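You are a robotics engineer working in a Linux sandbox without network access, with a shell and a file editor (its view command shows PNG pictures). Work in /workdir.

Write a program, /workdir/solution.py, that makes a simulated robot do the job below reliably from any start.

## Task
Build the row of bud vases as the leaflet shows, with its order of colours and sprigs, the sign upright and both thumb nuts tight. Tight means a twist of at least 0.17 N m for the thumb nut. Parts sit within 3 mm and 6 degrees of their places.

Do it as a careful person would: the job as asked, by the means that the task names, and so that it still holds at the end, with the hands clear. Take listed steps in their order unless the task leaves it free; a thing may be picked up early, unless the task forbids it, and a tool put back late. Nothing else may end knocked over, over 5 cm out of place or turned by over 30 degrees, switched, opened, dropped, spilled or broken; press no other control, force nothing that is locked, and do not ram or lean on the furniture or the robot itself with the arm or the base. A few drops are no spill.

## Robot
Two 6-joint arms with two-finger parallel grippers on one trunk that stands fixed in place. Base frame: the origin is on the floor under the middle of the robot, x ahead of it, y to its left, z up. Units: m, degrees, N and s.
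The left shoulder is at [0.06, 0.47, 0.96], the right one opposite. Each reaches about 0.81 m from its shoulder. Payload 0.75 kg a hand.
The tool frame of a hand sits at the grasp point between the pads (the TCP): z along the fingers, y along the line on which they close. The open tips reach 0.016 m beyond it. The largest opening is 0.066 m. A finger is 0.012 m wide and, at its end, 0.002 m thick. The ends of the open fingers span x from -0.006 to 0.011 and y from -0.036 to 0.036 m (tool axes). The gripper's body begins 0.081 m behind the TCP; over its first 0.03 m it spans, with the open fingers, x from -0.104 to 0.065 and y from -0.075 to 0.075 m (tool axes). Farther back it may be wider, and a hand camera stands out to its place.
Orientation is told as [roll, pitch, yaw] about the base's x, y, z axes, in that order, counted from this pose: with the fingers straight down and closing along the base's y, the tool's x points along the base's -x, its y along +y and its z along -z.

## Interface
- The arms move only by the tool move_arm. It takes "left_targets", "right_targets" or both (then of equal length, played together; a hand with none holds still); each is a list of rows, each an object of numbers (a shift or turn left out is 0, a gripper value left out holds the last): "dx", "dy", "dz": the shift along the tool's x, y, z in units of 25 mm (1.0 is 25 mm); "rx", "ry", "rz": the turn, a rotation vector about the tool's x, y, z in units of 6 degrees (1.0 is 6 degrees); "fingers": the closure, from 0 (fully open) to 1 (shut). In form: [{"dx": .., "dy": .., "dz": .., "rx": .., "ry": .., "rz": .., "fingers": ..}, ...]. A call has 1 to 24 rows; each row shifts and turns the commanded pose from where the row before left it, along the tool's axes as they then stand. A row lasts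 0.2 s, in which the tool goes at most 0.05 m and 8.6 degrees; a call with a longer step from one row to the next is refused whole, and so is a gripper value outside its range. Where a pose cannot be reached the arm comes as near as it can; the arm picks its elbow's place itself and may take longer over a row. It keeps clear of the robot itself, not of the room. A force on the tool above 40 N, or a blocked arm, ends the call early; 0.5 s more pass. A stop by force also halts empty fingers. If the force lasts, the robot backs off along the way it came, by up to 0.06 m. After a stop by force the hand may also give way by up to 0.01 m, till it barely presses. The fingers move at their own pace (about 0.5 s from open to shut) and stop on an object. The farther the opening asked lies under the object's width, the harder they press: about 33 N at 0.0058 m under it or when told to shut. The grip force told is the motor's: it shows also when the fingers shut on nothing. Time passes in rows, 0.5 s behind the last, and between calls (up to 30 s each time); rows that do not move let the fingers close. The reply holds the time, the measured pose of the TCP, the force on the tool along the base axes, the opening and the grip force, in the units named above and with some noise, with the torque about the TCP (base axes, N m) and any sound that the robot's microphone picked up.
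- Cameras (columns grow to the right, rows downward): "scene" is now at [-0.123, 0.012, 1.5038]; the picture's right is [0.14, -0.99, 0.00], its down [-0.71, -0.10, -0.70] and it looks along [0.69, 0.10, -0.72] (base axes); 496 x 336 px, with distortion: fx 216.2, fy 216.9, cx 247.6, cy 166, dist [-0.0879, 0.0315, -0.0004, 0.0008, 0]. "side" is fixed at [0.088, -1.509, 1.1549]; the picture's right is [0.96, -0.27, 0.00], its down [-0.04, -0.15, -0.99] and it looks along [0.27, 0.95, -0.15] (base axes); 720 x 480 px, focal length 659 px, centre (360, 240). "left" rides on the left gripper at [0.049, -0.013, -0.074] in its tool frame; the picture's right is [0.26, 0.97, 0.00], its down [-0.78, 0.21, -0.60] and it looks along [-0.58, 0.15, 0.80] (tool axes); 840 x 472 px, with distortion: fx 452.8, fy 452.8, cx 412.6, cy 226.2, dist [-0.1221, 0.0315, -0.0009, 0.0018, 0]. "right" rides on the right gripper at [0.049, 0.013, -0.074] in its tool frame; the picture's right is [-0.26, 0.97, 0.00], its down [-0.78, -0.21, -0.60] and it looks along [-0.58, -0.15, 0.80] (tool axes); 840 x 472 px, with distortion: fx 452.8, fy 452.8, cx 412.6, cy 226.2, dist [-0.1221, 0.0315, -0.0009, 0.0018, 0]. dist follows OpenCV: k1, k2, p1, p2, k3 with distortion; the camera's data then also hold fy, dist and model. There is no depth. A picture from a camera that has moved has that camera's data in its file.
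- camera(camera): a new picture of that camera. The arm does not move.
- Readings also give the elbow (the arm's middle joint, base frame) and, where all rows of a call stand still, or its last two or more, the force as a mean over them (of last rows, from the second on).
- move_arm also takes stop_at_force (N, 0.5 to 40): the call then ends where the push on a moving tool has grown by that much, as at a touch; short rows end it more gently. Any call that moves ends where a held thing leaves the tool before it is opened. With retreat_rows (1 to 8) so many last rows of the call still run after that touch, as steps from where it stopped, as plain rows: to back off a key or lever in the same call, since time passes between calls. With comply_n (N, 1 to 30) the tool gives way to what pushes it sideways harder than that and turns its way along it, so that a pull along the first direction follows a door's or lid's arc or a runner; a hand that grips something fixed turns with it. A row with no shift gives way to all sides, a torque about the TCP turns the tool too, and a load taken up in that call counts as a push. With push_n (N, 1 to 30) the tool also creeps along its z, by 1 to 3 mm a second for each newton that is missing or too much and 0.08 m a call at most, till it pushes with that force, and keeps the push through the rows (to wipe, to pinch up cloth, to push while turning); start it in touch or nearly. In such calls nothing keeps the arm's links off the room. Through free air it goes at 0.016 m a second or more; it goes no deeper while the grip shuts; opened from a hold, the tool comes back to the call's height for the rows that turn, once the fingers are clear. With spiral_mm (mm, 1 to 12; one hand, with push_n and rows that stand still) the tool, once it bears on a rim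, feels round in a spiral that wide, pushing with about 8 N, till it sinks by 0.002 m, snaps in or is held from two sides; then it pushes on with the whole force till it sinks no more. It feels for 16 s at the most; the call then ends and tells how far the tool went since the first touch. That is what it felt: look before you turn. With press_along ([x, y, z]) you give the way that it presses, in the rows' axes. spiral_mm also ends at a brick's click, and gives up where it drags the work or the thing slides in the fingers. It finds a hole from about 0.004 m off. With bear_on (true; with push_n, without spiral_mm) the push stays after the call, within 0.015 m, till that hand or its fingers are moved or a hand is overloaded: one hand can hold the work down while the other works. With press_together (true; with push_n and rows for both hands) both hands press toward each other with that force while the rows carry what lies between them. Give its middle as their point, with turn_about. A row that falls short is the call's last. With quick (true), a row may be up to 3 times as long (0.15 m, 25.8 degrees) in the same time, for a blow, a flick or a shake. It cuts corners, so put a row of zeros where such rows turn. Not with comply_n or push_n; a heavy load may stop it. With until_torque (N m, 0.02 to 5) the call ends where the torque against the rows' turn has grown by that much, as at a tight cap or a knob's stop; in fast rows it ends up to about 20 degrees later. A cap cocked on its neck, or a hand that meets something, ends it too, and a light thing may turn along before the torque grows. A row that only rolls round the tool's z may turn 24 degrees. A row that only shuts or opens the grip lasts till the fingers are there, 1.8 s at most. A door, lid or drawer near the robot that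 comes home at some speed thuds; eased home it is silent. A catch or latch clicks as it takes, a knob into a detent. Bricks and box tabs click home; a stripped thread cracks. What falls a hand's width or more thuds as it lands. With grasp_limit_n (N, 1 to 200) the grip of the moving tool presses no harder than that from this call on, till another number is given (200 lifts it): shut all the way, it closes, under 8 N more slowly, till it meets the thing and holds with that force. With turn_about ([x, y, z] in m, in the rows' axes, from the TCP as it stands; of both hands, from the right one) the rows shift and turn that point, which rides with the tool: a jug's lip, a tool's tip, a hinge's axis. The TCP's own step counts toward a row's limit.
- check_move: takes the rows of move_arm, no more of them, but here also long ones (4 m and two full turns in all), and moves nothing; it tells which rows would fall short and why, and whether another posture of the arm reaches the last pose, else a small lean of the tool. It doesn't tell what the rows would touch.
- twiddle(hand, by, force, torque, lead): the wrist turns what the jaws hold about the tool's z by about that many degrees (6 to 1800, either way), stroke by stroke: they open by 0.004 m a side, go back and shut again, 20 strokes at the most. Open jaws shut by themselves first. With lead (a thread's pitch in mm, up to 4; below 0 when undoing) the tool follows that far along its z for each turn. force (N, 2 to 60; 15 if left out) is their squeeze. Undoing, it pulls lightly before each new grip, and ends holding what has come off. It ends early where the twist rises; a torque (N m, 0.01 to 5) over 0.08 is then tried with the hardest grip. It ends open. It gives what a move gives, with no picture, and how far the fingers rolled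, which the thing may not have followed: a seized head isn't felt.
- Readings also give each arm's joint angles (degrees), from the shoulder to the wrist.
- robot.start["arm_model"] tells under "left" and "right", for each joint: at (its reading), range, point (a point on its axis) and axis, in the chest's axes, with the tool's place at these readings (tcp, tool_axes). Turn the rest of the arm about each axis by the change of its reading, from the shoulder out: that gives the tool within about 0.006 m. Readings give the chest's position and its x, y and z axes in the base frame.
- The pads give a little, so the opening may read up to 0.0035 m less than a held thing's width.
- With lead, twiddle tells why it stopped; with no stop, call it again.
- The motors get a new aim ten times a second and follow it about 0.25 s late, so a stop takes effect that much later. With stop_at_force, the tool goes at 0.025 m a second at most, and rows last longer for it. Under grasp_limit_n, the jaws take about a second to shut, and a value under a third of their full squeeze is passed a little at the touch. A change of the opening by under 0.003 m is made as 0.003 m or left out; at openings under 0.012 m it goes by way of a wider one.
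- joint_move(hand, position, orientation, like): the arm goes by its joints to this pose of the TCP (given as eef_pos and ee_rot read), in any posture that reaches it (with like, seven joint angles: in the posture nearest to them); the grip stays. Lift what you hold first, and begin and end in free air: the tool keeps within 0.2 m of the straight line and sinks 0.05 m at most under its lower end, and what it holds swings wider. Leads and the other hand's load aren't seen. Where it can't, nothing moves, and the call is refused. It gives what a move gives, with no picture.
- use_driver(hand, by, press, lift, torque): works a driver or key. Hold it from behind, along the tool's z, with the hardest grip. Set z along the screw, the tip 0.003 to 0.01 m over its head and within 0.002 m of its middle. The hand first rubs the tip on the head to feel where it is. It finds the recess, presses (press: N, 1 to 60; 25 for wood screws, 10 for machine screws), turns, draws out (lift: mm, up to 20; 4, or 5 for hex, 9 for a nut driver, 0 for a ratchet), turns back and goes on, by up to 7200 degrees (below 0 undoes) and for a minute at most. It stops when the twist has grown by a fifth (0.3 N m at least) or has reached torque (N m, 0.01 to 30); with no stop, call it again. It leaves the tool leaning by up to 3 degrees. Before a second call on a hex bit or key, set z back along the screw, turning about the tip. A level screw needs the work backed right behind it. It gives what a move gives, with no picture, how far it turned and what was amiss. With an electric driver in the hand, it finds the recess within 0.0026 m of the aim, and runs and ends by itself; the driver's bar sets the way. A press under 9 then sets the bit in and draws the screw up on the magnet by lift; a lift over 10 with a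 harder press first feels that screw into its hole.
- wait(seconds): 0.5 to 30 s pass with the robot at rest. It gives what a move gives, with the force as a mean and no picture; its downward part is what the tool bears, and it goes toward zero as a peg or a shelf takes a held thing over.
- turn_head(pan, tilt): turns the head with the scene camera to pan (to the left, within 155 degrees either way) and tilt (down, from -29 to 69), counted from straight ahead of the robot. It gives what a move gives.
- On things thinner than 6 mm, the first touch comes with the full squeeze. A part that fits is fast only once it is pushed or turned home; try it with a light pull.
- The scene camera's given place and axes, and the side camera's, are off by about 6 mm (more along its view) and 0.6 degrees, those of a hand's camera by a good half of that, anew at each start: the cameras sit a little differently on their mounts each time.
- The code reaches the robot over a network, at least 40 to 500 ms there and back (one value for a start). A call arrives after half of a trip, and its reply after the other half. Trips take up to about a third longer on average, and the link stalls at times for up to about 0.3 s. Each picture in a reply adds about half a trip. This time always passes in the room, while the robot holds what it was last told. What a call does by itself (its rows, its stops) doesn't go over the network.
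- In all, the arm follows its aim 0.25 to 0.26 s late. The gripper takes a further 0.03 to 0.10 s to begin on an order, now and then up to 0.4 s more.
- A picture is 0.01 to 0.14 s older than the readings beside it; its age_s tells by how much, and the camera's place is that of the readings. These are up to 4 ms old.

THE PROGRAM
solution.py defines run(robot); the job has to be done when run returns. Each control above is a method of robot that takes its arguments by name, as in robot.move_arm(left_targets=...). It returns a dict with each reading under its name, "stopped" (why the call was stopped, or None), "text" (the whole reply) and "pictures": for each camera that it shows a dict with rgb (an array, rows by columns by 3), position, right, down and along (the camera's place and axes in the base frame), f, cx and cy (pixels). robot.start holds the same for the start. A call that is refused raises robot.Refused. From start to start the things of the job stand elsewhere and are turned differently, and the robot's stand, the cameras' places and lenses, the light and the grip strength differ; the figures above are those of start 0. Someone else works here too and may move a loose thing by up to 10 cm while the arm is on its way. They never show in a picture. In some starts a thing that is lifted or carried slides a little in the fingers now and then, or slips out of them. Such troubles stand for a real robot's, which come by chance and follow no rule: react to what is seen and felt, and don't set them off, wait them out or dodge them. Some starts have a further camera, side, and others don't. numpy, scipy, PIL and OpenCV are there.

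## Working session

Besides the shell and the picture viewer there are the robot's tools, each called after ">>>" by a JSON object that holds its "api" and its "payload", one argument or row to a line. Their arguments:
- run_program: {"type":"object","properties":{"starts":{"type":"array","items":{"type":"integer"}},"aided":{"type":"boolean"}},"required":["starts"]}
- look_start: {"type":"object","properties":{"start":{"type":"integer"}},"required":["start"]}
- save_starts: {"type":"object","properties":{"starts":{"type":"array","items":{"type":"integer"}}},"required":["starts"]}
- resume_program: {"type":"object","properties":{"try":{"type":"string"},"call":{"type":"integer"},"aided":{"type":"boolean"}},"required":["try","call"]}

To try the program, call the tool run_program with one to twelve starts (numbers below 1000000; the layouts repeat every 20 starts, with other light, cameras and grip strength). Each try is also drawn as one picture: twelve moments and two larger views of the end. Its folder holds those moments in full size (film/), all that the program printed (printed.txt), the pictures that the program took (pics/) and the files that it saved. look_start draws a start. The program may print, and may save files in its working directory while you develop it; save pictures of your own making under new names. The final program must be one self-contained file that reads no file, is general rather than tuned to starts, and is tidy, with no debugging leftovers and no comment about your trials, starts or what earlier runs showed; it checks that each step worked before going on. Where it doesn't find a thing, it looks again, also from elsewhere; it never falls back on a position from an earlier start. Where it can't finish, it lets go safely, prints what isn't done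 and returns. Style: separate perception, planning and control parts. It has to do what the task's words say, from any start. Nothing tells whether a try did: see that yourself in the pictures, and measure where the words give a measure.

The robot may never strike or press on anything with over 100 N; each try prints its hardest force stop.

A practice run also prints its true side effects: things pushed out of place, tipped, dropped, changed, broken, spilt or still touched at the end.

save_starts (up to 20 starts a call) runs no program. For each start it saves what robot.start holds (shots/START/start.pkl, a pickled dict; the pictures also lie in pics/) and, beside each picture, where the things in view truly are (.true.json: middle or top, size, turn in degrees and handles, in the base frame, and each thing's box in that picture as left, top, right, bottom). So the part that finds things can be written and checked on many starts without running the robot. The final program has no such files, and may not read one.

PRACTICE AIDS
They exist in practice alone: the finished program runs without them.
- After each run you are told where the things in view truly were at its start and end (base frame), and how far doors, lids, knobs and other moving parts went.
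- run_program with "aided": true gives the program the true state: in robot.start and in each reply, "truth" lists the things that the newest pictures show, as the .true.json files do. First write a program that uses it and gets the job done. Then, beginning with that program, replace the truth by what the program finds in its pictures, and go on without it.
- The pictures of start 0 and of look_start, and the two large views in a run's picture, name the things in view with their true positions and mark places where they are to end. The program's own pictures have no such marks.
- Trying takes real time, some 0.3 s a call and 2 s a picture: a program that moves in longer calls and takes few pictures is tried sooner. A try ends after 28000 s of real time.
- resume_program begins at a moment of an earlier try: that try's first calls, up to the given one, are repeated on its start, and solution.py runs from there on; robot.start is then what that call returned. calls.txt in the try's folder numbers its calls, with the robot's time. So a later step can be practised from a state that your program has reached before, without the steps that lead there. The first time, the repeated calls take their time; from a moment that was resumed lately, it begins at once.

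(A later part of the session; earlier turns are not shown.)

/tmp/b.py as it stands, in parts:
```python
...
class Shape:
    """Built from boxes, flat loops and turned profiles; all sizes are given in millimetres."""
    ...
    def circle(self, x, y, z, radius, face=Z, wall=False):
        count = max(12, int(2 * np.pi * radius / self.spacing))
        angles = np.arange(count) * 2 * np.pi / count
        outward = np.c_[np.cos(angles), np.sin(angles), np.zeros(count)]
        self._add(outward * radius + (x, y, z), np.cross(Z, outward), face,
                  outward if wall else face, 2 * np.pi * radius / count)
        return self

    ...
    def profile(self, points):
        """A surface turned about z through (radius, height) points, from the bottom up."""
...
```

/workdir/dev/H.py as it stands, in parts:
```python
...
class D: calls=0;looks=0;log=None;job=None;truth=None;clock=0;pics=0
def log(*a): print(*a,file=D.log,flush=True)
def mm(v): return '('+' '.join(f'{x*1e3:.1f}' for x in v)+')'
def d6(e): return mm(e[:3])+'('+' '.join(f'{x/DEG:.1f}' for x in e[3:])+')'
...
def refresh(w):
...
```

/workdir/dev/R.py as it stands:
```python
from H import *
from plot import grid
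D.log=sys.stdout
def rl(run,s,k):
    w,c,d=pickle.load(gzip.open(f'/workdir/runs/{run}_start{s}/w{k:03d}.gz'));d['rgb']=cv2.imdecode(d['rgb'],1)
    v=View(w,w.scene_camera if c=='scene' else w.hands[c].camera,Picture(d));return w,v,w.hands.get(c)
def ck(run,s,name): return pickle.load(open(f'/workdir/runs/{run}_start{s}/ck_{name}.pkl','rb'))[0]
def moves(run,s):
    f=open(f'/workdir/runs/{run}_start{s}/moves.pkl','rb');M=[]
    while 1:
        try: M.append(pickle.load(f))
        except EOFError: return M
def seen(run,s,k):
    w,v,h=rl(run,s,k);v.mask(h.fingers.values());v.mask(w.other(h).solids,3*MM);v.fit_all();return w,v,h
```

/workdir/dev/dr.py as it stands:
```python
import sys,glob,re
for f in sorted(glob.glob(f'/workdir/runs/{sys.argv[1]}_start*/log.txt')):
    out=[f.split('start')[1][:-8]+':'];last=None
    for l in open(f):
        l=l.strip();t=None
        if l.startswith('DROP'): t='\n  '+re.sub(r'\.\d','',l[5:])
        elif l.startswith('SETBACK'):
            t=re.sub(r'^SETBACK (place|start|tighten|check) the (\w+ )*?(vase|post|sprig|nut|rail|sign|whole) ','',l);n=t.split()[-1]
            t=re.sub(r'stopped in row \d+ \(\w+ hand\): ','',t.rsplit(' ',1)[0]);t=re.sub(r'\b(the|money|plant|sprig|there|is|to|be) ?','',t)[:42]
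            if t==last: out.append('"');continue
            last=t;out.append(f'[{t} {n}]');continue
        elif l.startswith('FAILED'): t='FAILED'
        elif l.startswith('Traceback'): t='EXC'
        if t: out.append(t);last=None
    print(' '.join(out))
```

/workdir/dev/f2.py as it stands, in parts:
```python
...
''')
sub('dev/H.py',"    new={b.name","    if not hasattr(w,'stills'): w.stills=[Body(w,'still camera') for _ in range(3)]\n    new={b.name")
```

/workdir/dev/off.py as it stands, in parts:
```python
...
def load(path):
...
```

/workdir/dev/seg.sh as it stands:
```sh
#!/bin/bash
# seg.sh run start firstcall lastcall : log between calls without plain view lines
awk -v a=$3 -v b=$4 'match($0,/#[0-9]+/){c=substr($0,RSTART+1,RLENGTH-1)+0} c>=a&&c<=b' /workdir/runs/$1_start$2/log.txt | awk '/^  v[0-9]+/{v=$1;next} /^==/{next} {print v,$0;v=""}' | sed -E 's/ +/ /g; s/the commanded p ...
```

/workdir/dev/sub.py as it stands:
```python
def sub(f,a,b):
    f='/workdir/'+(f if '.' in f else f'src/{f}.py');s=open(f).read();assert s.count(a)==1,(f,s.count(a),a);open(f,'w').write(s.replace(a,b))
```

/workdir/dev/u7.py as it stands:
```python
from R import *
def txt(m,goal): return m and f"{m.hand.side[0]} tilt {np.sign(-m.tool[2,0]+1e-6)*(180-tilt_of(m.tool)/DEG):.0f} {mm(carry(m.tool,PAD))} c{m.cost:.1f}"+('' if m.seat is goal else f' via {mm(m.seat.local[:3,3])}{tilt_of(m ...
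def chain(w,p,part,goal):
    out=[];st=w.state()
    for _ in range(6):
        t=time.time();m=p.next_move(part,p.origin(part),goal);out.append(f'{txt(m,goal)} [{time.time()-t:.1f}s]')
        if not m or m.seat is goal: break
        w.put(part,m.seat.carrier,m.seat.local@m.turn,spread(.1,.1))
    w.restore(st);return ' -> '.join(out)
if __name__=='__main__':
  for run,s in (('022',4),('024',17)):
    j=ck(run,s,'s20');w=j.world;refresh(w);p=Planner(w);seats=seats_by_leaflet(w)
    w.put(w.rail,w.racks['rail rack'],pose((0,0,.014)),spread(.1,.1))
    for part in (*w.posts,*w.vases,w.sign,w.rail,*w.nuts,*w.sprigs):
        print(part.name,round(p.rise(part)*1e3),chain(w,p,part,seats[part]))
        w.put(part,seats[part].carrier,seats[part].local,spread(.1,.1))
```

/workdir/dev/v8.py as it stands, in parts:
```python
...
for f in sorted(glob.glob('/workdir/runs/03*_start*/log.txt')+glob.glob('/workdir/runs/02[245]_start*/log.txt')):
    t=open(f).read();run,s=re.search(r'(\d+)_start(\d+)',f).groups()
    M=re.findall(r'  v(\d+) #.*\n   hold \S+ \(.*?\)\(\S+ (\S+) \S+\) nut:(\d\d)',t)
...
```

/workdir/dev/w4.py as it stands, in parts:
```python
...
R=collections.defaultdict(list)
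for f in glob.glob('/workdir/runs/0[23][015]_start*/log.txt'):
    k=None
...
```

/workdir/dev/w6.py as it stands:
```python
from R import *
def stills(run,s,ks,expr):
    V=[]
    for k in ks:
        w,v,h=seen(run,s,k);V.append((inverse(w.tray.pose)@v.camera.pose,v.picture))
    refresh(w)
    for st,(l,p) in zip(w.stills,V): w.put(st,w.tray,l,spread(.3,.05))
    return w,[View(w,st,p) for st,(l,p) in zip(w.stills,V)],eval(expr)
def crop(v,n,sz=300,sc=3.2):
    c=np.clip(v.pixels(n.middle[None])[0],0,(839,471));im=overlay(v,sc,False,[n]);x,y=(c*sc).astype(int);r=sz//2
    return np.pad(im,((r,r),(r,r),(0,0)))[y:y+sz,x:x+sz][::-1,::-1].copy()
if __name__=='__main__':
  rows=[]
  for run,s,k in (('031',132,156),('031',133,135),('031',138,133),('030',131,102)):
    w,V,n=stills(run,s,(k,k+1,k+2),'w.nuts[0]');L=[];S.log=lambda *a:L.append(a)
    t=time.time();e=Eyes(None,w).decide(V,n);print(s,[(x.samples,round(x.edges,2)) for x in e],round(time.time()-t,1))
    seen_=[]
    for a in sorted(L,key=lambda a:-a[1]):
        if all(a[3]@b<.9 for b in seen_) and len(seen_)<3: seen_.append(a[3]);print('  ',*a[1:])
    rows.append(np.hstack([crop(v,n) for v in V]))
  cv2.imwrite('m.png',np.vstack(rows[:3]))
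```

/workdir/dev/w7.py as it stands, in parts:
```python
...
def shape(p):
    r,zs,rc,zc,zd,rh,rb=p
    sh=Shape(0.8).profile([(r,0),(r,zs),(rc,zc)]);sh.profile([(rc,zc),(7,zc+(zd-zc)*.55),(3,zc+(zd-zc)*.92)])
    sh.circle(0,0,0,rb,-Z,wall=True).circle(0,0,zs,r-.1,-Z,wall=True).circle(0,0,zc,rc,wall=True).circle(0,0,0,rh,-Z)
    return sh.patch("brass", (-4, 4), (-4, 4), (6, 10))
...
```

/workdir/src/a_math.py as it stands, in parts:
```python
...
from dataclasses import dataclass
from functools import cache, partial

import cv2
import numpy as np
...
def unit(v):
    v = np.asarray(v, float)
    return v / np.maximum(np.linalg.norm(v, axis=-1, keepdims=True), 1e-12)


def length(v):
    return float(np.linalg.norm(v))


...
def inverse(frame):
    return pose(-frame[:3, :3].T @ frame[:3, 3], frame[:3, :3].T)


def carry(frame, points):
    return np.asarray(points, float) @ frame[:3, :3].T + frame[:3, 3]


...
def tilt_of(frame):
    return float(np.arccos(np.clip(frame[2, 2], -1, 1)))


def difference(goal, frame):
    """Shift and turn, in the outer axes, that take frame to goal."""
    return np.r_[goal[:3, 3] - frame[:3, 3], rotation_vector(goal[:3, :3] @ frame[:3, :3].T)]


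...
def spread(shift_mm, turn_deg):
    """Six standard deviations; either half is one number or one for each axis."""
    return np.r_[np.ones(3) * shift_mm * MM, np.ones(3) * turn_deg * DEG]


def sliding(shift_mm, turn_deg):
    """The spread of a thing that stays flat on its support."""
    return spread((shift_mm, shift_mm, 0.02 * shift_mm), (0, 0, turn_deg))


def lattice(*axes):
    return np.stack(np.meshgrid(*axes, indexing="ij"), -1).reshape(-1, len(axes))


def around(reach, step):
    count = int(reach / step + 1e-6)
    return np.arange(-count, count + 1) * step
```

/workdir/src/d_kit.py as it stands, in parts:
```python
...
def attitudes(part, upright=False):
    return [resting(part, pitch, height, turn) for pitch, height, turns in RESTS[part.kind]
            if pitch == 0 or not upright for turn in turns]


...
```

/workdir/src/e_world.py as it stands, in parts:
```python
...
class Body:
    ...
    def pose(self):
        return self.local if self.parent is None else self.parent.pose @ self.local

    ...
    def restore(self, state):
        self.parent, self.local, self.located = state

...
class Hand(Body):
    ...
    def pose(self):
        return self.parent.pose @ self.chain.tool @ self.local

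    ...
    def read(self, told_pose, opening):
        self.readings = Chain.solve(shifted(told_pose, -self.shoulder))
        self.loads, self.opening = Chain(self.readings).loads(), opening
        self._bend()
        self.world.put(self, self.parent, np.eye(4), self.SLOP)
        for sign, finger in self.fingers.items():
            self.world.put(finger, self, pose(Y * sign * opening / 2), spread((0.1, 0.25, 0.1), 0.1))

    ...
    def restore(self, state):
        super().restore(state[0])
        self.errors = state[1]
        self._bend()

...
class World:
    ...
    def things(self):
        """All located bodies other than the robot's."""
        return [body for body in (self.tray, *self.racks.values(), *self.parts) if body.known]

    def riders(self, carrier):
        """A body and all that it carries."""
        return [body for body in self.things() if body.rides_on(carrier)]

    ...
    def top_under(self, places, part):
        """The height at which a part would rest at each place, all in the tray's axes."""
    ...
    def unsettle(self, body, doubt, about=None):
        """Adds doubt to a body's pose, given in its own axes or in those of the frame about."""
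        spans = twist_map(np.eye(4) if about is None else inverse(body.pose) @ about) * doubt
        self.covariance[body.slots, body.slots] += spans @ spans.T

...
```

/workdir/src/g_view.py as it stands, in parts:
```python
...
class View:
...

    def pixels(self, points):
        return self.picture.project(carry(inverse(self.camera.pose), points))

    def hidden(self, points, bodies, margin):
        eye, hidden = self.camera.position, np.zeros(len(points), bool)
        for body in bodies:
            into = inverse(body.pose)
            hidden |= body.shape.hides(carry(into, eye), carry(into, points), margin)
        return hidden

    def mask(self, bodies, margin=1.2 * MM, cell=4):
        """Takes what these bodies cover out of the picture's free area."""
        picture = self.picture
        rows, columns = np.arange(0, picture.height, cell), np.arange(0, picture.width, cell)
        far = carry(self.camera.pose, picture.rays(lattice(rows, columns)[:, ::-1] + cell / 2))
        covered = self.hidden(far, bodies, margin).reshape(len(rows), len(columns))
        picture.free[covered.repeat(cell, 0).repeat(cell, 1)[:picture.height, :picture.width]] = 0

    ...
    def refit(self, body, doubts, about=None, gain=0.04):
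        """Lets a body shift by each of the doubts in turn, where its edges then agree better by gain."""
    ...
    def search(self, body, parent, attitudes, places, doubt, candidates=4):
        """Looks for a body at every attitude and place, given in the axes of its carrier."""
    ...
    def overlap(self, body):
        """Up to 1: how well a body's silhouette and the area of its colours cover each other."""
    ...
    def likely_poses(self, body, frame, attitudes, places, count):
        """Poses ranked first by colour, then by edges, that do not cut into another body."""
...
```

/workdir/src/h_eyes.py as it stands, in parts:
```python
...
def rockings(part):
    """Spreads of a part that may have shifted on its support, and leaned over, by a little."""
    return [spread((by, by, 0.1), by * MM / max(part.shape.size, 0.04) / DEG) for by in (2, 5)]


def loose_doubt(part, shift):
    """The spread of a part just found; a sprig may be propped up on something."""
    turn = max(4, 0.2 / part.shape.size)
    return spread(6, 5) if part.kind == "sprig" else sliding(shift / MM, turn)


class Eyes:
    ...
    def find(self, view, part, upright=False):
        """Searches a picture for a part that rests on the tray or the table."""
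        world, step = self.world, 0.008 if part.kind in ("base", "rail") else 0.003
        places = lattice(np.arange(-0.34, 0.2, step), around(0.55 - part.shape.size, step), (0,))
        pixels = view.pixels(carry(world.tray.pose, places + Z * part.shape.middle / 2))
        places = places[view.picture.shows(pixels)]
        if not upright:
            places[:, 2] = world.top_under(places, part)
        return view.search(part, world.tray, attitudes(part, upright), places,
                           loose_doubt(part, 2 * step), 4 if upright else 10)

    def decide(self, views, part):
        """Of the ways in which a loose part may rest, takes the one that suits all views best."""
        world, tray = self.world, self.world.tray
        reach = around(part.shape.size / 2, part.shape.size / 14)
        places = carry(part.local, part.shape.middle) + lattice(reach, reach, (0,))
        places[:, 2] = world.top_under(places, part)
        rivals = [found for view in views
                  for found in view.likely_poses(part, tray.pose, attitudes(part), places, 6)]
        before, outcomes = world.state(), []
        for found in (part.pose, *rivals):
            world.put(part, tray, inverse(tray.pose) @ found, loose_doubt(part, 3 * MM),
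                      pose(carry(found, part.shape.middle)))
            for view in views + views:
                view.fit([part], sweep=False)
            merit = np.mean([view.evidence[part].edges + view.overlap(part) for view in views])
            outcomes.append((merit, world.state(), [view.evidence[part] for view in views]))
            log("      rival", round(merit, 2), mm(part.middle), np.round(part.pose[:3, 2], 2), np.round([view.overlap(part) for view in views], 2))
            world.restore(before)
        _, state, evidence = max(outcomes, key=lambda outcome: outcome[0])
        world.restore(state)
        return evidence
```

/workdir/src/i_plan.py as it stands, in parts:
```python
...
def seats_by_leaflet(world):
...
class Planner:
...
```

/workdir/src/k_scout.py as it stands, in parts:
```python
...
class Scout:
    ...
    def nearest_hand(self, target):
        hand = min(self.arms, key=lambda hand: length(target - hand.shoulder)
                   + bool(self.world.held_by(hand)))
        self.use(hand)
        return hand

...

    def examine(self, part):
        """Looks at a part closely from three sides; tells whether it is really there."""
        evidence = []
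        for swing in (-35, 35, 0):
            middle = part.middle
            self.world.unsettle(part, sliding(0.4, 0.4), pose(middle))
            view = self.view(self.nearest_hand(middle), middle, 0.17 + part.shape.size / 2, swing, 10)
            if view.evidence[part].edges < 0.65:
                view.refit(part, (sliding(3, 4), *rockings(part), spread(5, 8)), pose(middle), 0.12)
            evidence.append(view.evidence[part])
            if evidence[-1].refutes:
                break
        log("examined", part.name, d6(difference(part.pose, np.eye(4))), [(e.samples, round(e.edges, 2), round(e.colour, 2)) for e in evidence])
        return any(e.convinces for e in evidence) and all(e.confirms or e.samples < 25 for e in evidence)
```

```bash
cd /workdir/dev; cat > f4.py <<'E'
from sub import sub
sub('g_view','''        alike, inside = usable & (alike > 0.3), usable & self.hidden(far, [body], 0)
        return (alike & inside).sum() / max((alike | inside).sum(), 1)
''','''        alike, inside = alike[usable], self.hidden(far, [body], 0)[usable]
        return float(unit(alike - alike.mean()) @ unit(inside - inside.mean())) if usable.any() else 0.0
''')
sub('d_kit','''    shape = Shape(0.8).profile([(12.05, 0), (12.05, 11.5), (10.4, 16)])
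    shape.profile([(10.4, 16), (7, 17.4), (3, 18.2)])
    for height in (0, 11.3):
        shape.circle(0, 0, height, 11.9, -Z, wall=True)
    shape.circle(0, 0, 16, 10.4, wall=True).circle(0, 0, 0, 4, -Z)
''','''    shape = Shape(0.8).profile([(11.9, 0), (11.9, 11.4), (9.9, 15.6)])
    shape.profile([(9.9, 15.6), (7, 17.4), (3, 18.6)])
    for height, radius in ((0, 11.7), (11.4, 11.8)):
        shape.circle(0, 0, height, radius, -Z, wall=True)
    shape.circle(0, 0, 15.6, 9.9, wall=True).circle(0, 0, 0, 4.5, -Z)
''')
sub('d_kit','"nut": ((0, 8, (0,)), (180, 8, (0,)), (90, 12, range(0, 360, 20))),','"nut": ((0, 9.3, (0,)), (180, 8, (0,)), (90, 11.5, range(0, 360, 15))),')
E
python3 f4.py; python3 w6.py;  grep -n -B3 -A1 "examined nut" ../runs/031_start13[5678]/log.txt | grep -E "examined|v[0-9]" | awk -F'[-:]' '{print}' | sed -E 's/.*start([0-9]+).log.txt.[0-9]+./\1/' | awk '/examined/{print $1,a,substr($0,18,110);next}{a=b;b=c;c=$2}' | awk '!s[$1 substr($3,1,4) substr($4,1,4)]++' | head -24
```

```text
132 [(90, 0.69), (75, 0.67), (90, 0.61)] 3.7
   1.53 (393.4 -165.8 759.9) [-0.96  0.28  0.  ] [0.89 0.9  0.84]
   1.33 (395.4 -169.4 759.9) [-0.33 -0.94  0.  ] [0.85 0.87 0.83]
   1.3 (396.3 -166.3 756.4) [ 0.  0. -1.] [0.88 0.88 0.83]
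133 [(107, 0.74), (75, 0.74), (74, 0.69)] 3.6
   1.61 (268.4 -96.8 752.2) [ 0.96 -0.28  0.  ] [0.9  0.87 0.87]
   1.32 (267.5 -93.1 750.1) [0. 0. 1.] [0.81 0.84 0.83]
   1.28 (266.6 -95.9 748.7) [ 0.  0. -1.] [0.86 0.8  0.8 ]
138 [(74, 0.79), (94, 0.77), (94, 0.79)] 3.5
   1.5 (425.2 -228.1 759.3) [0.14 0.99 0.  ] [0.88 0.6  0.67]
   1.21 (422.8 -230.6 759.3) [-0.99  0.16  0.  ] [0.83 0.48 0.66]
   1.16 (423.9 -235.5 759.8) [-0.15 -0.99  0.  ] [0.65 0.55 0.47]
131 [(90, 0.65), (66, 0.69), (75, 0.55)] 3.8
   1.48 (460.3 -359.0 759.1) [-0.66  0.75  0.  ] [0.89 0.78 0.88]
   1.31 (459.6 -361.8 759.1) [-0.93 -0.37  0.  ] [0.86 0.76 0.88]
   1.27 (463.8 -359.0 759.1) [0.8 0.6 0. ] [0.79 0.78 0.87]
135examined v160 432.2 -219.0 750.5)(0.0 0.0 -0.4) [(98, 0.8, 0.88), (98, 0.81, 0.67), (98, 0.82, 0.8)]
136examined v152 405.2 -318.4 748.2)(0.1 -1.0 -0.1) [(98, 0.8, 0.91), (98, 0.78, 0.7), (98, 0.79, 0.79)]
136examined v159 443.2 -353.3 748.0)(0.0 0.0 -0.1) [(97, 0.8, 0.94), (88, 0.73, 0.68), (88, 0.76, 0.8)]
137examined v129 373.5 -196.5 760.1)(-28.7 86.6 28.7) [(77, 0.72, 0.96), (80, 0.73, 0.92), (83, 0.77, 0.9)]
137examined v152 204.5 22.4 742.4)(0.0 0.0 1.4) [(67, 0.61, 0.71), (68, 0.0, 0.07)]
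137examined v155 204.5 22.5 742.4)(0.0 0.0 1.6) [(67, 0.64, 0.72), (68, 0.04, 0.07)]
137examined v159 398.5 -241.9 761.0)(65.6 77.3 -60.7) [(63, 0.48, 0.98), (70, 0.37, 0.62), (52, 0.44, 0.85)]
137examined v162 205.0 19.4 753.4)(-64.3 63.5 74.0) [(72, 0.52, 0.82), (64, 0.0, 0.07)]
137examined v168 492.8 -83.5 760.3)(-2.9 90.0 2.9) [(0, 0.0, 0.5), (23, 0.19, 0.48), (0, 0.0, 0.5)]
137examined v174 375.3 376.2 762.1)(-80.1 78.1 62.9) [(75, 0.43, 0.31), (60, 0.25, 0.45), (48, 0.47, 0.39)]
137examined v178 644.0 443.0 760.2)(-65.1 71.8 65.1) [(72, 0.24, 0.39), (70, 0.15, 0.28)]
137examined v187 533.6 128.1 760.3)(-70.5 68.5 70.5) [(61, 0.2, 0.42), (56, 0.62, 0.25), (57, 0.47, 0.43)]
137examined v192 397.5 -242.0 760.9)(62.9 78.2 -58.0) [(58, 0.41, 0.97), (72, 0.31, 0.63), (52, 0.44, 0.82)]
137examined v196 626.4 -235.9 800.2)(-29.0 86.6 29.0) [(42, 0.23, 0.34), (35, 0.11, 0.45), (32, 0.16, 0.67)]
137examined v201 568.3 -233.9 800.1)(-50.1 79.5 50.1) [(44, 0.38, 0.46), (54, 0.13, 0.34), (53, 0.15, 0.46)]
137examined v204 204.3 15.0 747.9)(-63.1 63.9 73.2) [(70, 0.54, 0.82), (59, 0.0, 0.07)]
137examined v208 392.5 -253.1 766.2)(39.2 78.4 -43.0) [(60, 0.37, 0.95), (86, 0.42, 0.78), (53, 0.36, 0.91)]
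137examined v215 392.7 -256.1 761.8)(-29.8 98.8 22.5) [(72, 0.34, 0.98), (83, 0.55, 0.63), (87, 0.62, 0.91)]
137examined v225 509.8 -51.4 760.0)(124.7 5.4 -124.7) [(0, 0.0, 0.5), (57, 0.4, 0.5), (0, 0.0, 0.5)]
137examined v234 397.8 -244.8 758.5)(57.8 62.9 -69.1) [(61, 0.42, 0.98), (77, 0.34, 0.69), (74, 0.44, 0.78)]
137examined v238 583.6 124.8 758.1)(-73.7 78.8 61.6) [(80, 0.42, 0.44), (59, 0.61, 0.41), (43, 0.62, 0.41)]
137examined v245 584.0 125.8 758.3)(-79.3 77.7 63.8) [(67, 0.48, 0.43), (54, 0.56, 0.42), (40, 0.68, 0.4)]
138examined v133 425.5 -226.4 759.8)(76.0 64.7 -76.0) [(49, 0.81, 0.91), (74, 0.63, 0.35), (68, 0.58, 0.58)]
138examined v147 422.1 -233.0 758.9)(78.5 65.0 -76.3) [(42, 0.79, 0.95), (67, 0.65, 0.34), (59, 0.61, 0.66)]
```

```bash
cd /workdir/dev; bash seg.sh 031 137 434 520 | grep -v "^ *at" | head -24; cat > w8.py <<'E'
from w6 import *
rows=[]
for a in sys.argv[2:]:
    run,s,k=a.split(':');k=int(k)
    w,V,n=stills(run,s,(k,k+1,k+2),sys.argv[1]);L=[];S.log=lambda *a:L.append(a)
    t=time.time();e=Eyes(None,w).decide(V,n);print(a,[(x.samples,round(x.edges,2)) for x in e],round(time.time()-t,1))
    seen_=[]
    for a in sorted(L,key=lambda a:-a[1]):
        if all(a[3]@b<.9 for b in seen_) and len(seen_)<2: seen_.append(a[3]);print('  ',*a[1:])
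    rows.append(np.vstack([crop(v,n,200,.034/n.shape.size) for v in V]))
cv2.imwrite('m.png',np.hstack(rows))
E
python3 w8.py 'w.nuts[0]' 031:137:129 031:137:159 031:137:215 031:137:238 031:135:160
```

```text
v131 examined nut (373.5 -196.5 760.1)(-28.7 86.6 28.7) [(77, 0.72, 0.96), (80, 0.73, 0.92), (83, 0.77, 0.9)]
 nut right tilt 90 (0.0 0.0 8.0) (373.5 -196.5 760.1) via table
v134 hold 0.0229 (-1.0 -0.8 1.3)(0.2 -2.6 0.6) nut:84,84,35 tray:66,81,50
v135 hold 0.0229 (-0.9 -0.7 1.2)(0.2 -2.7 0.5) nut:84,87,36 tray:74,86,99
v136 hold 0.0229 (-0.9 -0.6 1.2)(0.2 -2.7 0.3) nut:83,88,52 tray:45,86,98
v137 hold 0.0229 (-1.0 -0.6 1.3)(0.2 -2.6 0.2) nut:82,88,61 tray:32,84,50
 in (-1.9 2.4)
v138 released (1.1 -3.9 -4.1)(4.6 0.1 -0.3) nut:92,75,95
 nut right tilt 50 (-0.0 0.0 12.0) (318.0 -245.4 750.0) via table
v141 hold 0.022 (-0.8 -0.6 -1.1)(0.3 -3.6 -0.9) nut:101,77,75 tray:17,88,50
v142 hold 0.022 (-0.7 -0.5 -1.4)(0.4 -4.0 -1.0) nut:100,74,71 tray:19,87,50
v143 hold 0.022 (-0.5 -0.3 -2.1)(0.6 -5.2 -1.3) nut:98,78,55 tray:32,79,50
v144 hold 0.022 (-0.4 -0.4 -2.2)(0.6 -5.1 -1.3) nut:99,75,63 tray:24,59,50
 in (-0.3 1.3)
v145 released (0.5 -4.3 -0.6)(0.2 -0.1 0.0) nut:117,73,72
 nut left tilt 0 (1.9 0.5 9.5) (311.0 -7.9 741.6) 
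v148 hold 0.022 (-0.3 -0.3 2.5)(0.0 -0.2 0.0) nut:115,74,79 post:0,0,50
v149 hold 0.022 (-0.3 -0.3 2.6)(-0.0 -0.3 0.0) nut:116,71,74 post:0,0,50
 #505 move_arm stopped in row 6 (left hand): the held thing left the tool; 
 SETBACK start the left nut stopped in row 6 (left hand): the held thing left the tool 505
031:137:129 [(109, 0.66), (108, 0.69), (112, 0.66)] 3.7
   1.54 (380.9 -190.9 760.1) [0.8 0.6 0. ] [0.86 0.87 0.87]
   1.37 (375.1 -195.2 759.7) [-0.82 -0.58  0.  ] [0.8  0.83 0.82]
031:137:159 [(81, 0.33), (93, 0.48), (89, 0.48)] 3.5
   0.89 (396.9 -254.5 759.9) [-0.79 -0.61  0.  ] [0.45 0.51 0.42]
   0.78 (396.5 -248.6 759.9) [-0.84  0.55  0.  ] [0.4  0.52 0.28]
031:137:215 [(111, 0.67), (99, 0.4), (112, 0.68)] 3.8
   1.11 (398.5 -251.3 756.2) [ 0.  0. -1.] [0.62 0.46 0.47]
   1.07 (400.9 -250.7 760.1) [0.76 0.65 0.  ] [0.61 0.7  0.53]
031:137:238 [(112, 0.16), (66, 0.26), (75, 0.34)] 3.9
   0.37 (575.7 143.3 759.6) [ 0.03 -1.    0.  ] [0.26 0.05 0.03]
   0.28 (591.3 127.2 759.6) [-0.73  0.69  0.  ] [-0.09  0.16  0.13]
031:135:160 [(0, 0.0), (0, 0.0), (0, 0.0)] 0.1
   0.0 (462.8 196.3 861.8) [0. 0. 1.] [0. 0. 0.]
```

View /workdir/dev/m.png

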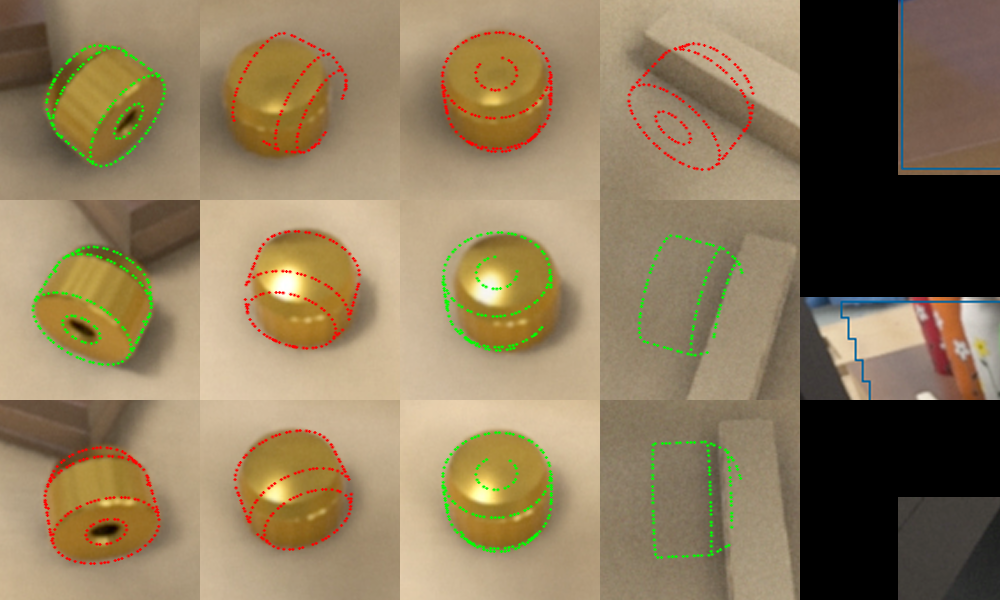

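```bash
cd /workdir/runs; for f in 0{22,24,25,30,31}_start*/log.txt; do awk -v f=${f%/*} '/ (left|right) tilt /{p=$0;n=0} /^   hold/{h=$0;n++} /^SETBACK.*(left the tool|left the fingers)/{print f,substr(p,1,30),"holds",n,substr(h,8,48),substr($0,index($0,":")+2,18)}' $f; done
```

```text
022_start9 purple vase left tilt 45 (497. holds 2  0.017 (11.6 0.1 12.1)(0.0 -0.0 0.5) vase:96,81, stopped in row 5 (
024_start10 nut left tilt 0 (334.2 -1.0 73 holds 2  0.024 (1.5 0.0 14.6)(-0.1 -0.6 0.0) nut:112,55, stopped in row 1 (
024_start16 nut right tilt 0 (406.2 -248.7 holds 2  0.0224 (0.4 0.1 0.7)(-0.2 0.2 0.0) nut:86,81,43 stopped in row 5 (
025_start11 orange vase left tilt 15 (0.0  holds 2  0.0174 (0.7 0.0 -0.2)(-0.2 -0.1 0.2) vase:135,8 stopped in row 8 (
030_start120 nut left tilt 0 (0.5 1.9 9.5)  holds 7  0.0222 (-2.8 0.4 3.7)(-0.2 -0.8 -0.1) nut:12,73 ETBACK start the l
030_start125 red vase left tilt 15 (-0.0 0. holds 2  0.0166 (4.4 0.3 10.8)(-0.4 -0.8 -0.3) vase:129, the held thing lef
030_start125 orange vase left tilt 15 (-0.0 holds 2  0.0166 (-0.0 0.3 -0.2)(0.1 -0.2 -0.1) vase:131, the held thing lef
030_start126 red vase left tilt 25 (0.0 0.0 holds 2  0.0169 (-0.2 0.3 -1.0)(0.4 -0.2 -0.8) vase:106, the held thing lef
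030_start126 blue vase left tilt 35 (-0.0 0 holds 2  0.0173 (-0.9 0.4 -0.2)(0.3 -0.5 -0.1) vase:108, the held thing lef
030_start129 money plant sprig right tilt 4 holds 0  0.0034 (-3.1 -0.0 2.2)(0.1 1.3 -0.6) sprig:34,8 the held thing lef
030_start131 nut right tilt 0 (-1.7 -1.0 9. holds 2  0.0224 (-0.8 -0.5 0.0)(0.1 0.5 -0.1) nut:84,84, the held thing lef
031_start132 green vase left tilt 25 (0.0 0 holds 2  0.0171 (-0.1 0.0 -0.6)(0.1 -0.7 -0.5) vase:100, the held thing lef
031_start132 purple vase left tilt 45 (0.0  holds 2  0.0168 (0.1 -0.0 -0.5)(-0.3 -0.5 -1.1) vase:101 the held thing lef
031_start137 nut left tilt 0 (1.9 0.5 9.5)  holds 2  0.022 (-0.3 -0.3 2.6)(-0.0 -0.3 0.0) nut:116,71 the held thing lef
```

```bash
cd /workdir/dev; cat > f5.py <<'E'
from sub import sub
import re
s=open('/workdir/src/h_eyes.py').read();s=s[:s.index('    def decide')]+'''    def decide(self, views, part):
        """Of the ways in which a loose part may rest, takes the one that suits all views best."""
        world, tray = self.world, self.world.tray
        reach = around(part.shape.size / 2, part.shape.size / 14)
        places = carry(part.local, part.shape.middle) + lattice(reach, reach, (0,))
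        places[:, 2] = world.top_under(places, part)
        rivals = [found for view in views
                  for found in view.likely_poses(part, tray.pose, attitudes(part), places, 6)]
        before = world.state()

        def outcome(found, doubt, handicap=0.0):
            world.restore(before)
            world.put(part, tray, inverse(tray.pose) @ found, doubt, pose(carry(found, part.shape.middle)))
            for view in views + views:
                view.fit([part], sweep=False)
            merit = np.mean([view.evidence[part].edges + view.overlap(part) for view in views])
            log("      rival", round(merit, 2), mm(part.middle), np.round(part.pose[:3, 2], 2), np.round([view.overlap(part) for view in views], 2))
            return merit - handicap, part.pose, world.state(), [view.evidence[part] for view in views]

        flat = max((outcome(found, loose_doubt(part, 3 * MM)) for found in (part.pose, *rivals)), key=first)
        _, _, state, evidence = max(flat, outcome(flat[1], spread(3, 6), 0.04), key=first)
        world.restore(state)
        return evidence
'''
open('/workdir/src/h_eyes.py','w').write(s)
sub('a_math','from functools import cache, partial\n','from functools import cache, partial\nfrom operator import itemgetter\n')
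sub('h_eyes','*rivals)), key=first)','*rivals)),\n                   key=itemgetter(0))')
sub('h_eyes','0.04), key=first)','0.04), key=itemgetter(0))')
sub('h_eyes','''        places = lattice(np.arange(-0.34, 0.2, step)''','''        view.mask([twin for twin in world.things() if twin.name == part.name and twin is not part])
        places = lattice(np.arange(-0.34, 0.2, step)''')
sub('g_view','''    def pixels(self, points):''','''    def freeze(self, still):
        """Hands the view over to a still camera, so that it holds good after the arm has moved."""
        tray = self.world.tray
        self.world.put(still, tray, inverse(tray.pose) @ self.camera.pose, spread(0.4, 0.05))
        self.camera = still

    def pixels(self, points):''')
s=open('/workdir/src/k_scout.py').read();s=s[:s.index('    def examine')]+'''    def examine(self, part):
        """Looks at a part closely from three sides; tells whether it is really there."""
        views, loose = [], part.parent is self.world.tray and self.world.riders(part) == [part]
        for still, swing in zip(self.world.stills, (-35, 35, 0)):
            middle = part.middle
            self.world.unsettle(part, sliding(2.5, 3) if loose else sliding(0.4, 0.4), pose(middle))
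            view = self.view(self.nearest_hand(middle), middle, 0.17 + part.shape.size / 2, swing, 10)
            if view.evidence[part].edges < 0.65:
                view.refit(part, (sliding(3, 4), *rockings(part), spread(5, 8)), pose(middle), 0.12)
            if view.evidence[part].refutes:
                return False
            view.freeze(still)
            views.append(view)
        evidence = self.eyes.decide(views, part) if loose else [view.evidence[part] for view in views]
        log("examined", part.name, d6(difference(part.pose, np.eye(4))), [(e.samples, round(e.edges, 2), round(e.colour, 2), round(v.overlap(part), 2)) for e, v in zip(evidence, views)])
        if part.kind == "nut" and max(view.overlap(part) for view in views) < 0.5:
            return False  # shaded wood has nearly the colour of brass
        return any(e.convinces for e in evidence) and all(e.confirms or e.samples < 25 for e in evidence)
'''
open('/workdir/src/k_scout.py','w').write(s)
sub('dev/H.py',"def log(*a): print(*a,file=D.log,flush=True)","def log(*a):\n    if a[0]!='      rival': print(*a,file=D.log,flush=True)")
E
python3 f5.py; python3 w6.py | grep -v "^  "; python3 dr.py 031 | grep -E "^1|vase|post|rail" | sed 's/\[dropped for practice/[/' | cut -c1-420
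```

```text
132 [(93, 0.74), (75, 0.78), (89, 0.66)] 4.4
133 [(107, 0.74), (75, 0.74), (74, 0.69)] 4.7
138 [(74, 0.79), (94, 0.77), (94, 0.79)] 4.3
131 [(93, 0.77), (67, 0.69), (81, 0.72)] 4.5
132: 
  orange vase (482 173 877) [ 169] [re no way grip orange vase 191] " " " " FAILED [held thing left ol 309] " 
133: 
  blue vase (594 237 881) [ 217] 
  purple vase (526 258 873) [ 304] 
134: 
  post (493 -237 804) [ 94] 
  red vase (564 252 876) [ 154] [re no way grip red vase 175] " " " " FAILED 
  orange vase (500 280 819) [ 266] 
  white vase (555 205 877) [ 321] [re no way grip white vase 343] " " " " FAILED 
  green vase (514 366 879) [ 439] [not seen where expected: orange vase 499] [green vase did not enter its place 638] [something holds right hand up 671] " " FAILED 
  blue vase (590 374 800) [ 710] [not seen where expected: purple vase 790] [not seen where expected: rail 841] " " " " FAILED
135: 
  post (486 -305 805) [ 94] 
  white vase (575 338 851) [ 215] 
  blue vase (580 348 892) [ 293] 
136: 
  white vase (570 342 862) [ 180] 
  green vase (524 274 884) [ 243] 
  rail (573 23 859) [ 411] 
137: 
  red vase (504 209 875) [ 128] 
  blue vase (571 286 877) [ 251] 
138: 
  orange vase (493 279 862) [ 139] 
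  white vase (573 308 878) [ 197] 
  blue vase (584 372 890) [ 272] 
139: 
  post (409 -88 790) [ 49] [re no way grip post 74] " " " " FAILED
```

```bash
cd /workdir/dev; cat > w9.py <<'E'
from u7 import *
CASES=((132,191,'w.vases[1]'),(134,175,'w.vases[0]'),(134,343,'w.vases[2]'),(139,74,'w.posts[0]'))
def case(s,c,e,run='031'):
    j,_,k=pickle.load(open(f'/workdir/runs/{run}_start{s}/ck_x{c}.pkl','rb'));w=j.world;refresh(w);part=eval(e);part.located=True
    return w,Planner(w),part,k
if __name__=='__main__':
  ims=[]
  for s,c,e in CASES:
    w,p,part,k=case(s,c,e);print(s,part.name,mm(part.local[:3,3]),part.local[:3,2],chain(w,p,part,seats_by_leaflet(w)[part]))
    ims.append(cv2.resize(cv2.imread(f'/workdir/runs/031_start{s}/v{k:03d}.jpg'),None,fx=.6,fy=.6,interpolation=cv2.INTER_AREA))
  cv2.imwrite('m.png',np.vstack([np.hstack(ims[:2]),np.hstack(ims[2:])]))
E
python3 w9.py
```

```text
132 orange vase (-5.2 126.0 19.9) [0.38 0.92 0.  ] None [12.2s]
134 red vase (30.6 251.9 19.8) [-0.36  0.93  0.  ] None [12.8s]
134 white vase (202.0 120.9 7.7) [-0.13  0.99  0.02] None [11.6s]
139 post (43.0 70.0 8.8) [ 0.04 -1.    0.  ] None [7.4s]
```

View /workdir/dev/m.png

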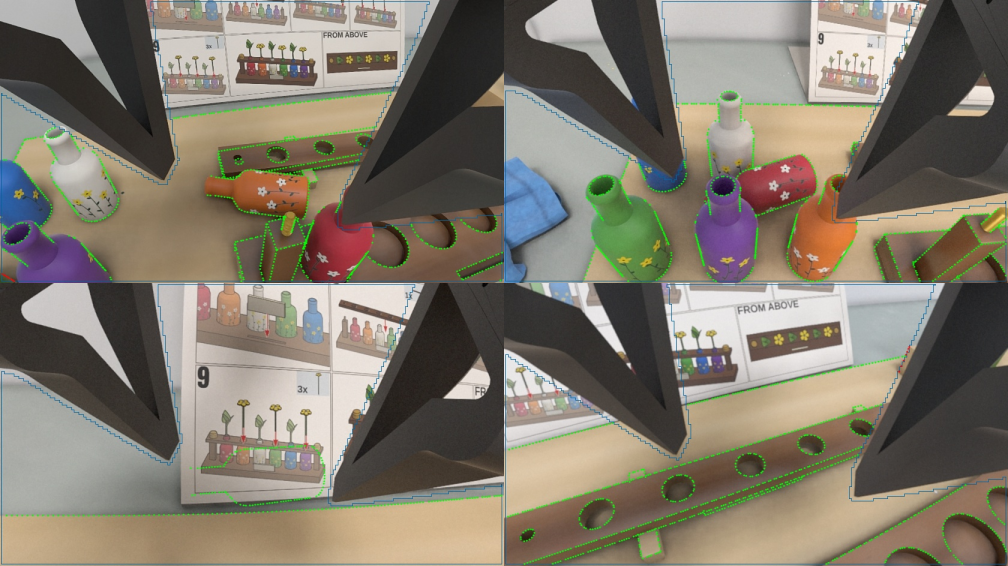

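```bash
cd /workdir/dev; cat > x1.py <<'E'
from w6 import *
import re
S.log=lambda *a:None
done=[];ims=[]
for f in sorted(glob.glob('/workdir/runs/0[23][015]_start*/log.txt')):
    run,s=re.search(r'(\d+)_start(\d+)',f).groups();k=0
    for l in open(f):
        m=re.match(r'  v(\d+) ',l)
        if m: k=int(m[1])
        m=re.match(r'examined ([a-z ]+) \((\S+) (\S+) (\S+)\)',l)
        if m and l.count('(')==5 and m[1] not in('sign','nut','base'):
            p=np.array(m.groups()[1:],float)
            if any(a==(s,m[1]) and length(p-q)<15 for a,q in done): continue
            done.append(((s,m[1]),p))
            w=rl(run,s,k)[0];i=min((i for i,b in enumerate(w.parts) if b.name==m[1] and b.parent),key=lambda i:length(w.parts[i].position*1e3-p))
            if w.parts[i].parent is not w.tray: continue
            w,V,n=stills(run,s,(k-2,k-1,k),f'w.parts[{i}]');t=time.time();e=Eyes(None,w).decide(V,n)
            print(len(ims),s,k,n.name[:7],*(int(x) for x in carry(n.local,n.shape.middle)*1e3),f't{tilt_of(n.local)/DEG:.0f}',[x.samples for x in e],*(f'{x.edges:.2f}'[1:] for x in e),'|',*(f'{v.overlap(n):.2f}' for v in V),f'{time.time()-t:.0f}s',flush=True)
            im=crop(V[2],n,140,.024/n.shape.size);cv2.putText(im,str(len(ims)),(3,14),0,.5,(255,0,255),2);ims.append(im)
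ims+=[ims[0]*0]*(-len(ims)%8);cv2.imwrite('m.png',np.vstack([np.hstack(ims[i:i+8]) for i in range(0,len(ims),8)]))
E
python3 x1.py
```

```text
0 11 49 orange  -111 250 19 t90 [132, 147, 149] .83 .81 .81 | 0.77 0.84 0.84 5s
1 125 42 red vas 43 254 47 t0 [127, 128, 128] .78 .75 .78 | 0.91 0.92 0.91 4s
2 125 59 orange  -40 255 47 t0 [127, 128, 140] .82 .78 .80 | 0.83 0.83 0.82 4s
3 126 42 red vas 45 258 47 t0 [141, 140, 140] .79 .80 .81 | 0.91 0.92 0.92 4s
4 126 80 blue va 37 473 13 t99 [132, 145, 130] .81 .70 .79 | 0.52 0.62 0.51 5s
5 132 56 orange  12 169 19 t90 [133, 131, 96] .82 .81 .83 | 0.71 0.80 0.72 5s
6 132 97 green v -38 386 46 t0 [142, 141, 140] .83 .81 .82 | 0.93 0.91 0.93 5s
7 132 121 purple  -59 249 19 t90 [131, 149, 132] .82 .84 .86 | 0.91 0.94 0.94 5s
8 133 70 blue va 74 286 19 t90 [150, 139, 131] .81 .72 .83 | 0.93 0.91 0.93 5s
9 133 94 purple  -31 296 19 t90 [150, 131, 132] .82 .81 .81 | 0.95 0.95 0.96 5s
10 134 35 post -45 -265 50 t1 [120, 128, 132] .68 .77 .73 | 0.25 0.24 0.26 5s
11 134 52 red vas 13 295 19 t90 [101, 91, 77] .78 .73 .75 | 0.88 0.88 0.85 5s
12 134 86 orange  -36 255 47 t0 [128, 128, 141] .84 .77 .80 | 0.79 0.80 0.81 5s
13 134 103 white v 191 170 13 t90 [142, 128, 136] .51 .43 .48 | 0.29 0.30 0.25 5s
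14 134 137 green v -33 459 13 t102 [130, 153, 132] .79 .72 .77 | 0.84 0.90 0.85 5s
15 134 201 blue va 81 411 20 t89 [140, 146, 157] .78 .74 .73 | 0.87 0.91 0.90 5s
16 134 223 purple  -16 259 20 t88 [146, 119, 132] .76 .81 .79 | 0.93 0.90 0.92 4s
17 134 240 rail 194 25 -1 t0 [532, 535, 550] .41 .51 .49 | 0.40 -0.05 -0.03 5s
18 134 245 rail 50 -54 18 t0 [522, 422, 336] .49 .50 .55 | 0.44 0.44 0.54 7s
19 134 249 purple  -207 74 40 t0 [140, 140, 140] .82 .76 .81 | 0.93 0.93 0.92 5s
20 135 35 post -42 -324 65 t0 [129, 129, 126] .75 .76 .77 | 0.40 0.43 0.43 5s
21 135 74 white v 44 320 47 t0 [141, 141, 141] .79 .84 .84 | 0.73 0.69 0.68 5s
22 135 98 blue va 2 410 19 t90 [148, 130, 149] .83 .87 .82 | 0.88 0.82 0.88 6s
23 135 213 money p 116 -72 9 t86 [122, 95, 100] .76 .79 .75 | 0.62 0.67 0.67 5s
24 135 315 flower  -146 -454 3 t84 [126, 155, 117] .80 .74 .82 | 0.79 0.73 0.81 5s
25 136 56 white v 42 320 47 t0 [139, 140, 141] .80 .84 .87 | 0.76 0.70 0.68 5s
26 136 73 green v -67 268 19 t90 [135, 150, 149] .83 .82 .80 | 0.92 0.93 0.93 5s
27 136 200 money p 91 -129 11 t85 [143, 97, 142] .79 .78 .81 | 0.68 0.62 0.66 5s
28 136 230 money p 94 -43 10 t86 [109, 110, 102] .79 .75 .80 | 0.52 0.65 0.56 5s
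29 136 290 flower  93 -43 10 t85 [16, 94, 89] .57 .75 .72 | 0.31 0.38 0.31 4s
30 136 306 flower  -239 -17 2 t85 [144, 153, 144] .77 .74 .79 | 0.79 0.64 0.75 5s
31 136 487 flower  176 -27 4 t80 [134, 110, 110] .80 .81 .81 | 0.47 0.46 0.50 4s
32 137 42 red vas -3 187 47 t0 [143, 125, 128] .81 .76 .77 | 0.91 0.90 0.87 5s
33 137 80 blue va 45 326 19 t90 [150, 131, 131] .83 .82 .83 | 0.93 0.90 0.91 5s
34 138 49 orange  -39 255 47 t0 [141, 141, 142] .82 .79 .79 | 0.82 0.81 0.81 5s
35 138 66 white v 41 286 47 t0 [141, 140, 140] .79 .83 .83 | 0.72 0.69 0.64 5s
36 138 90 blue va -17 371 19 t90 [148, 101, 147] .80 .78 .81 | 0.92 0.83 0.92 5s
37 139 21 post 43 15 8 t90 [41, 61, 50] .55 .49 .47 | 0.19 0.11 0.35 5s
```

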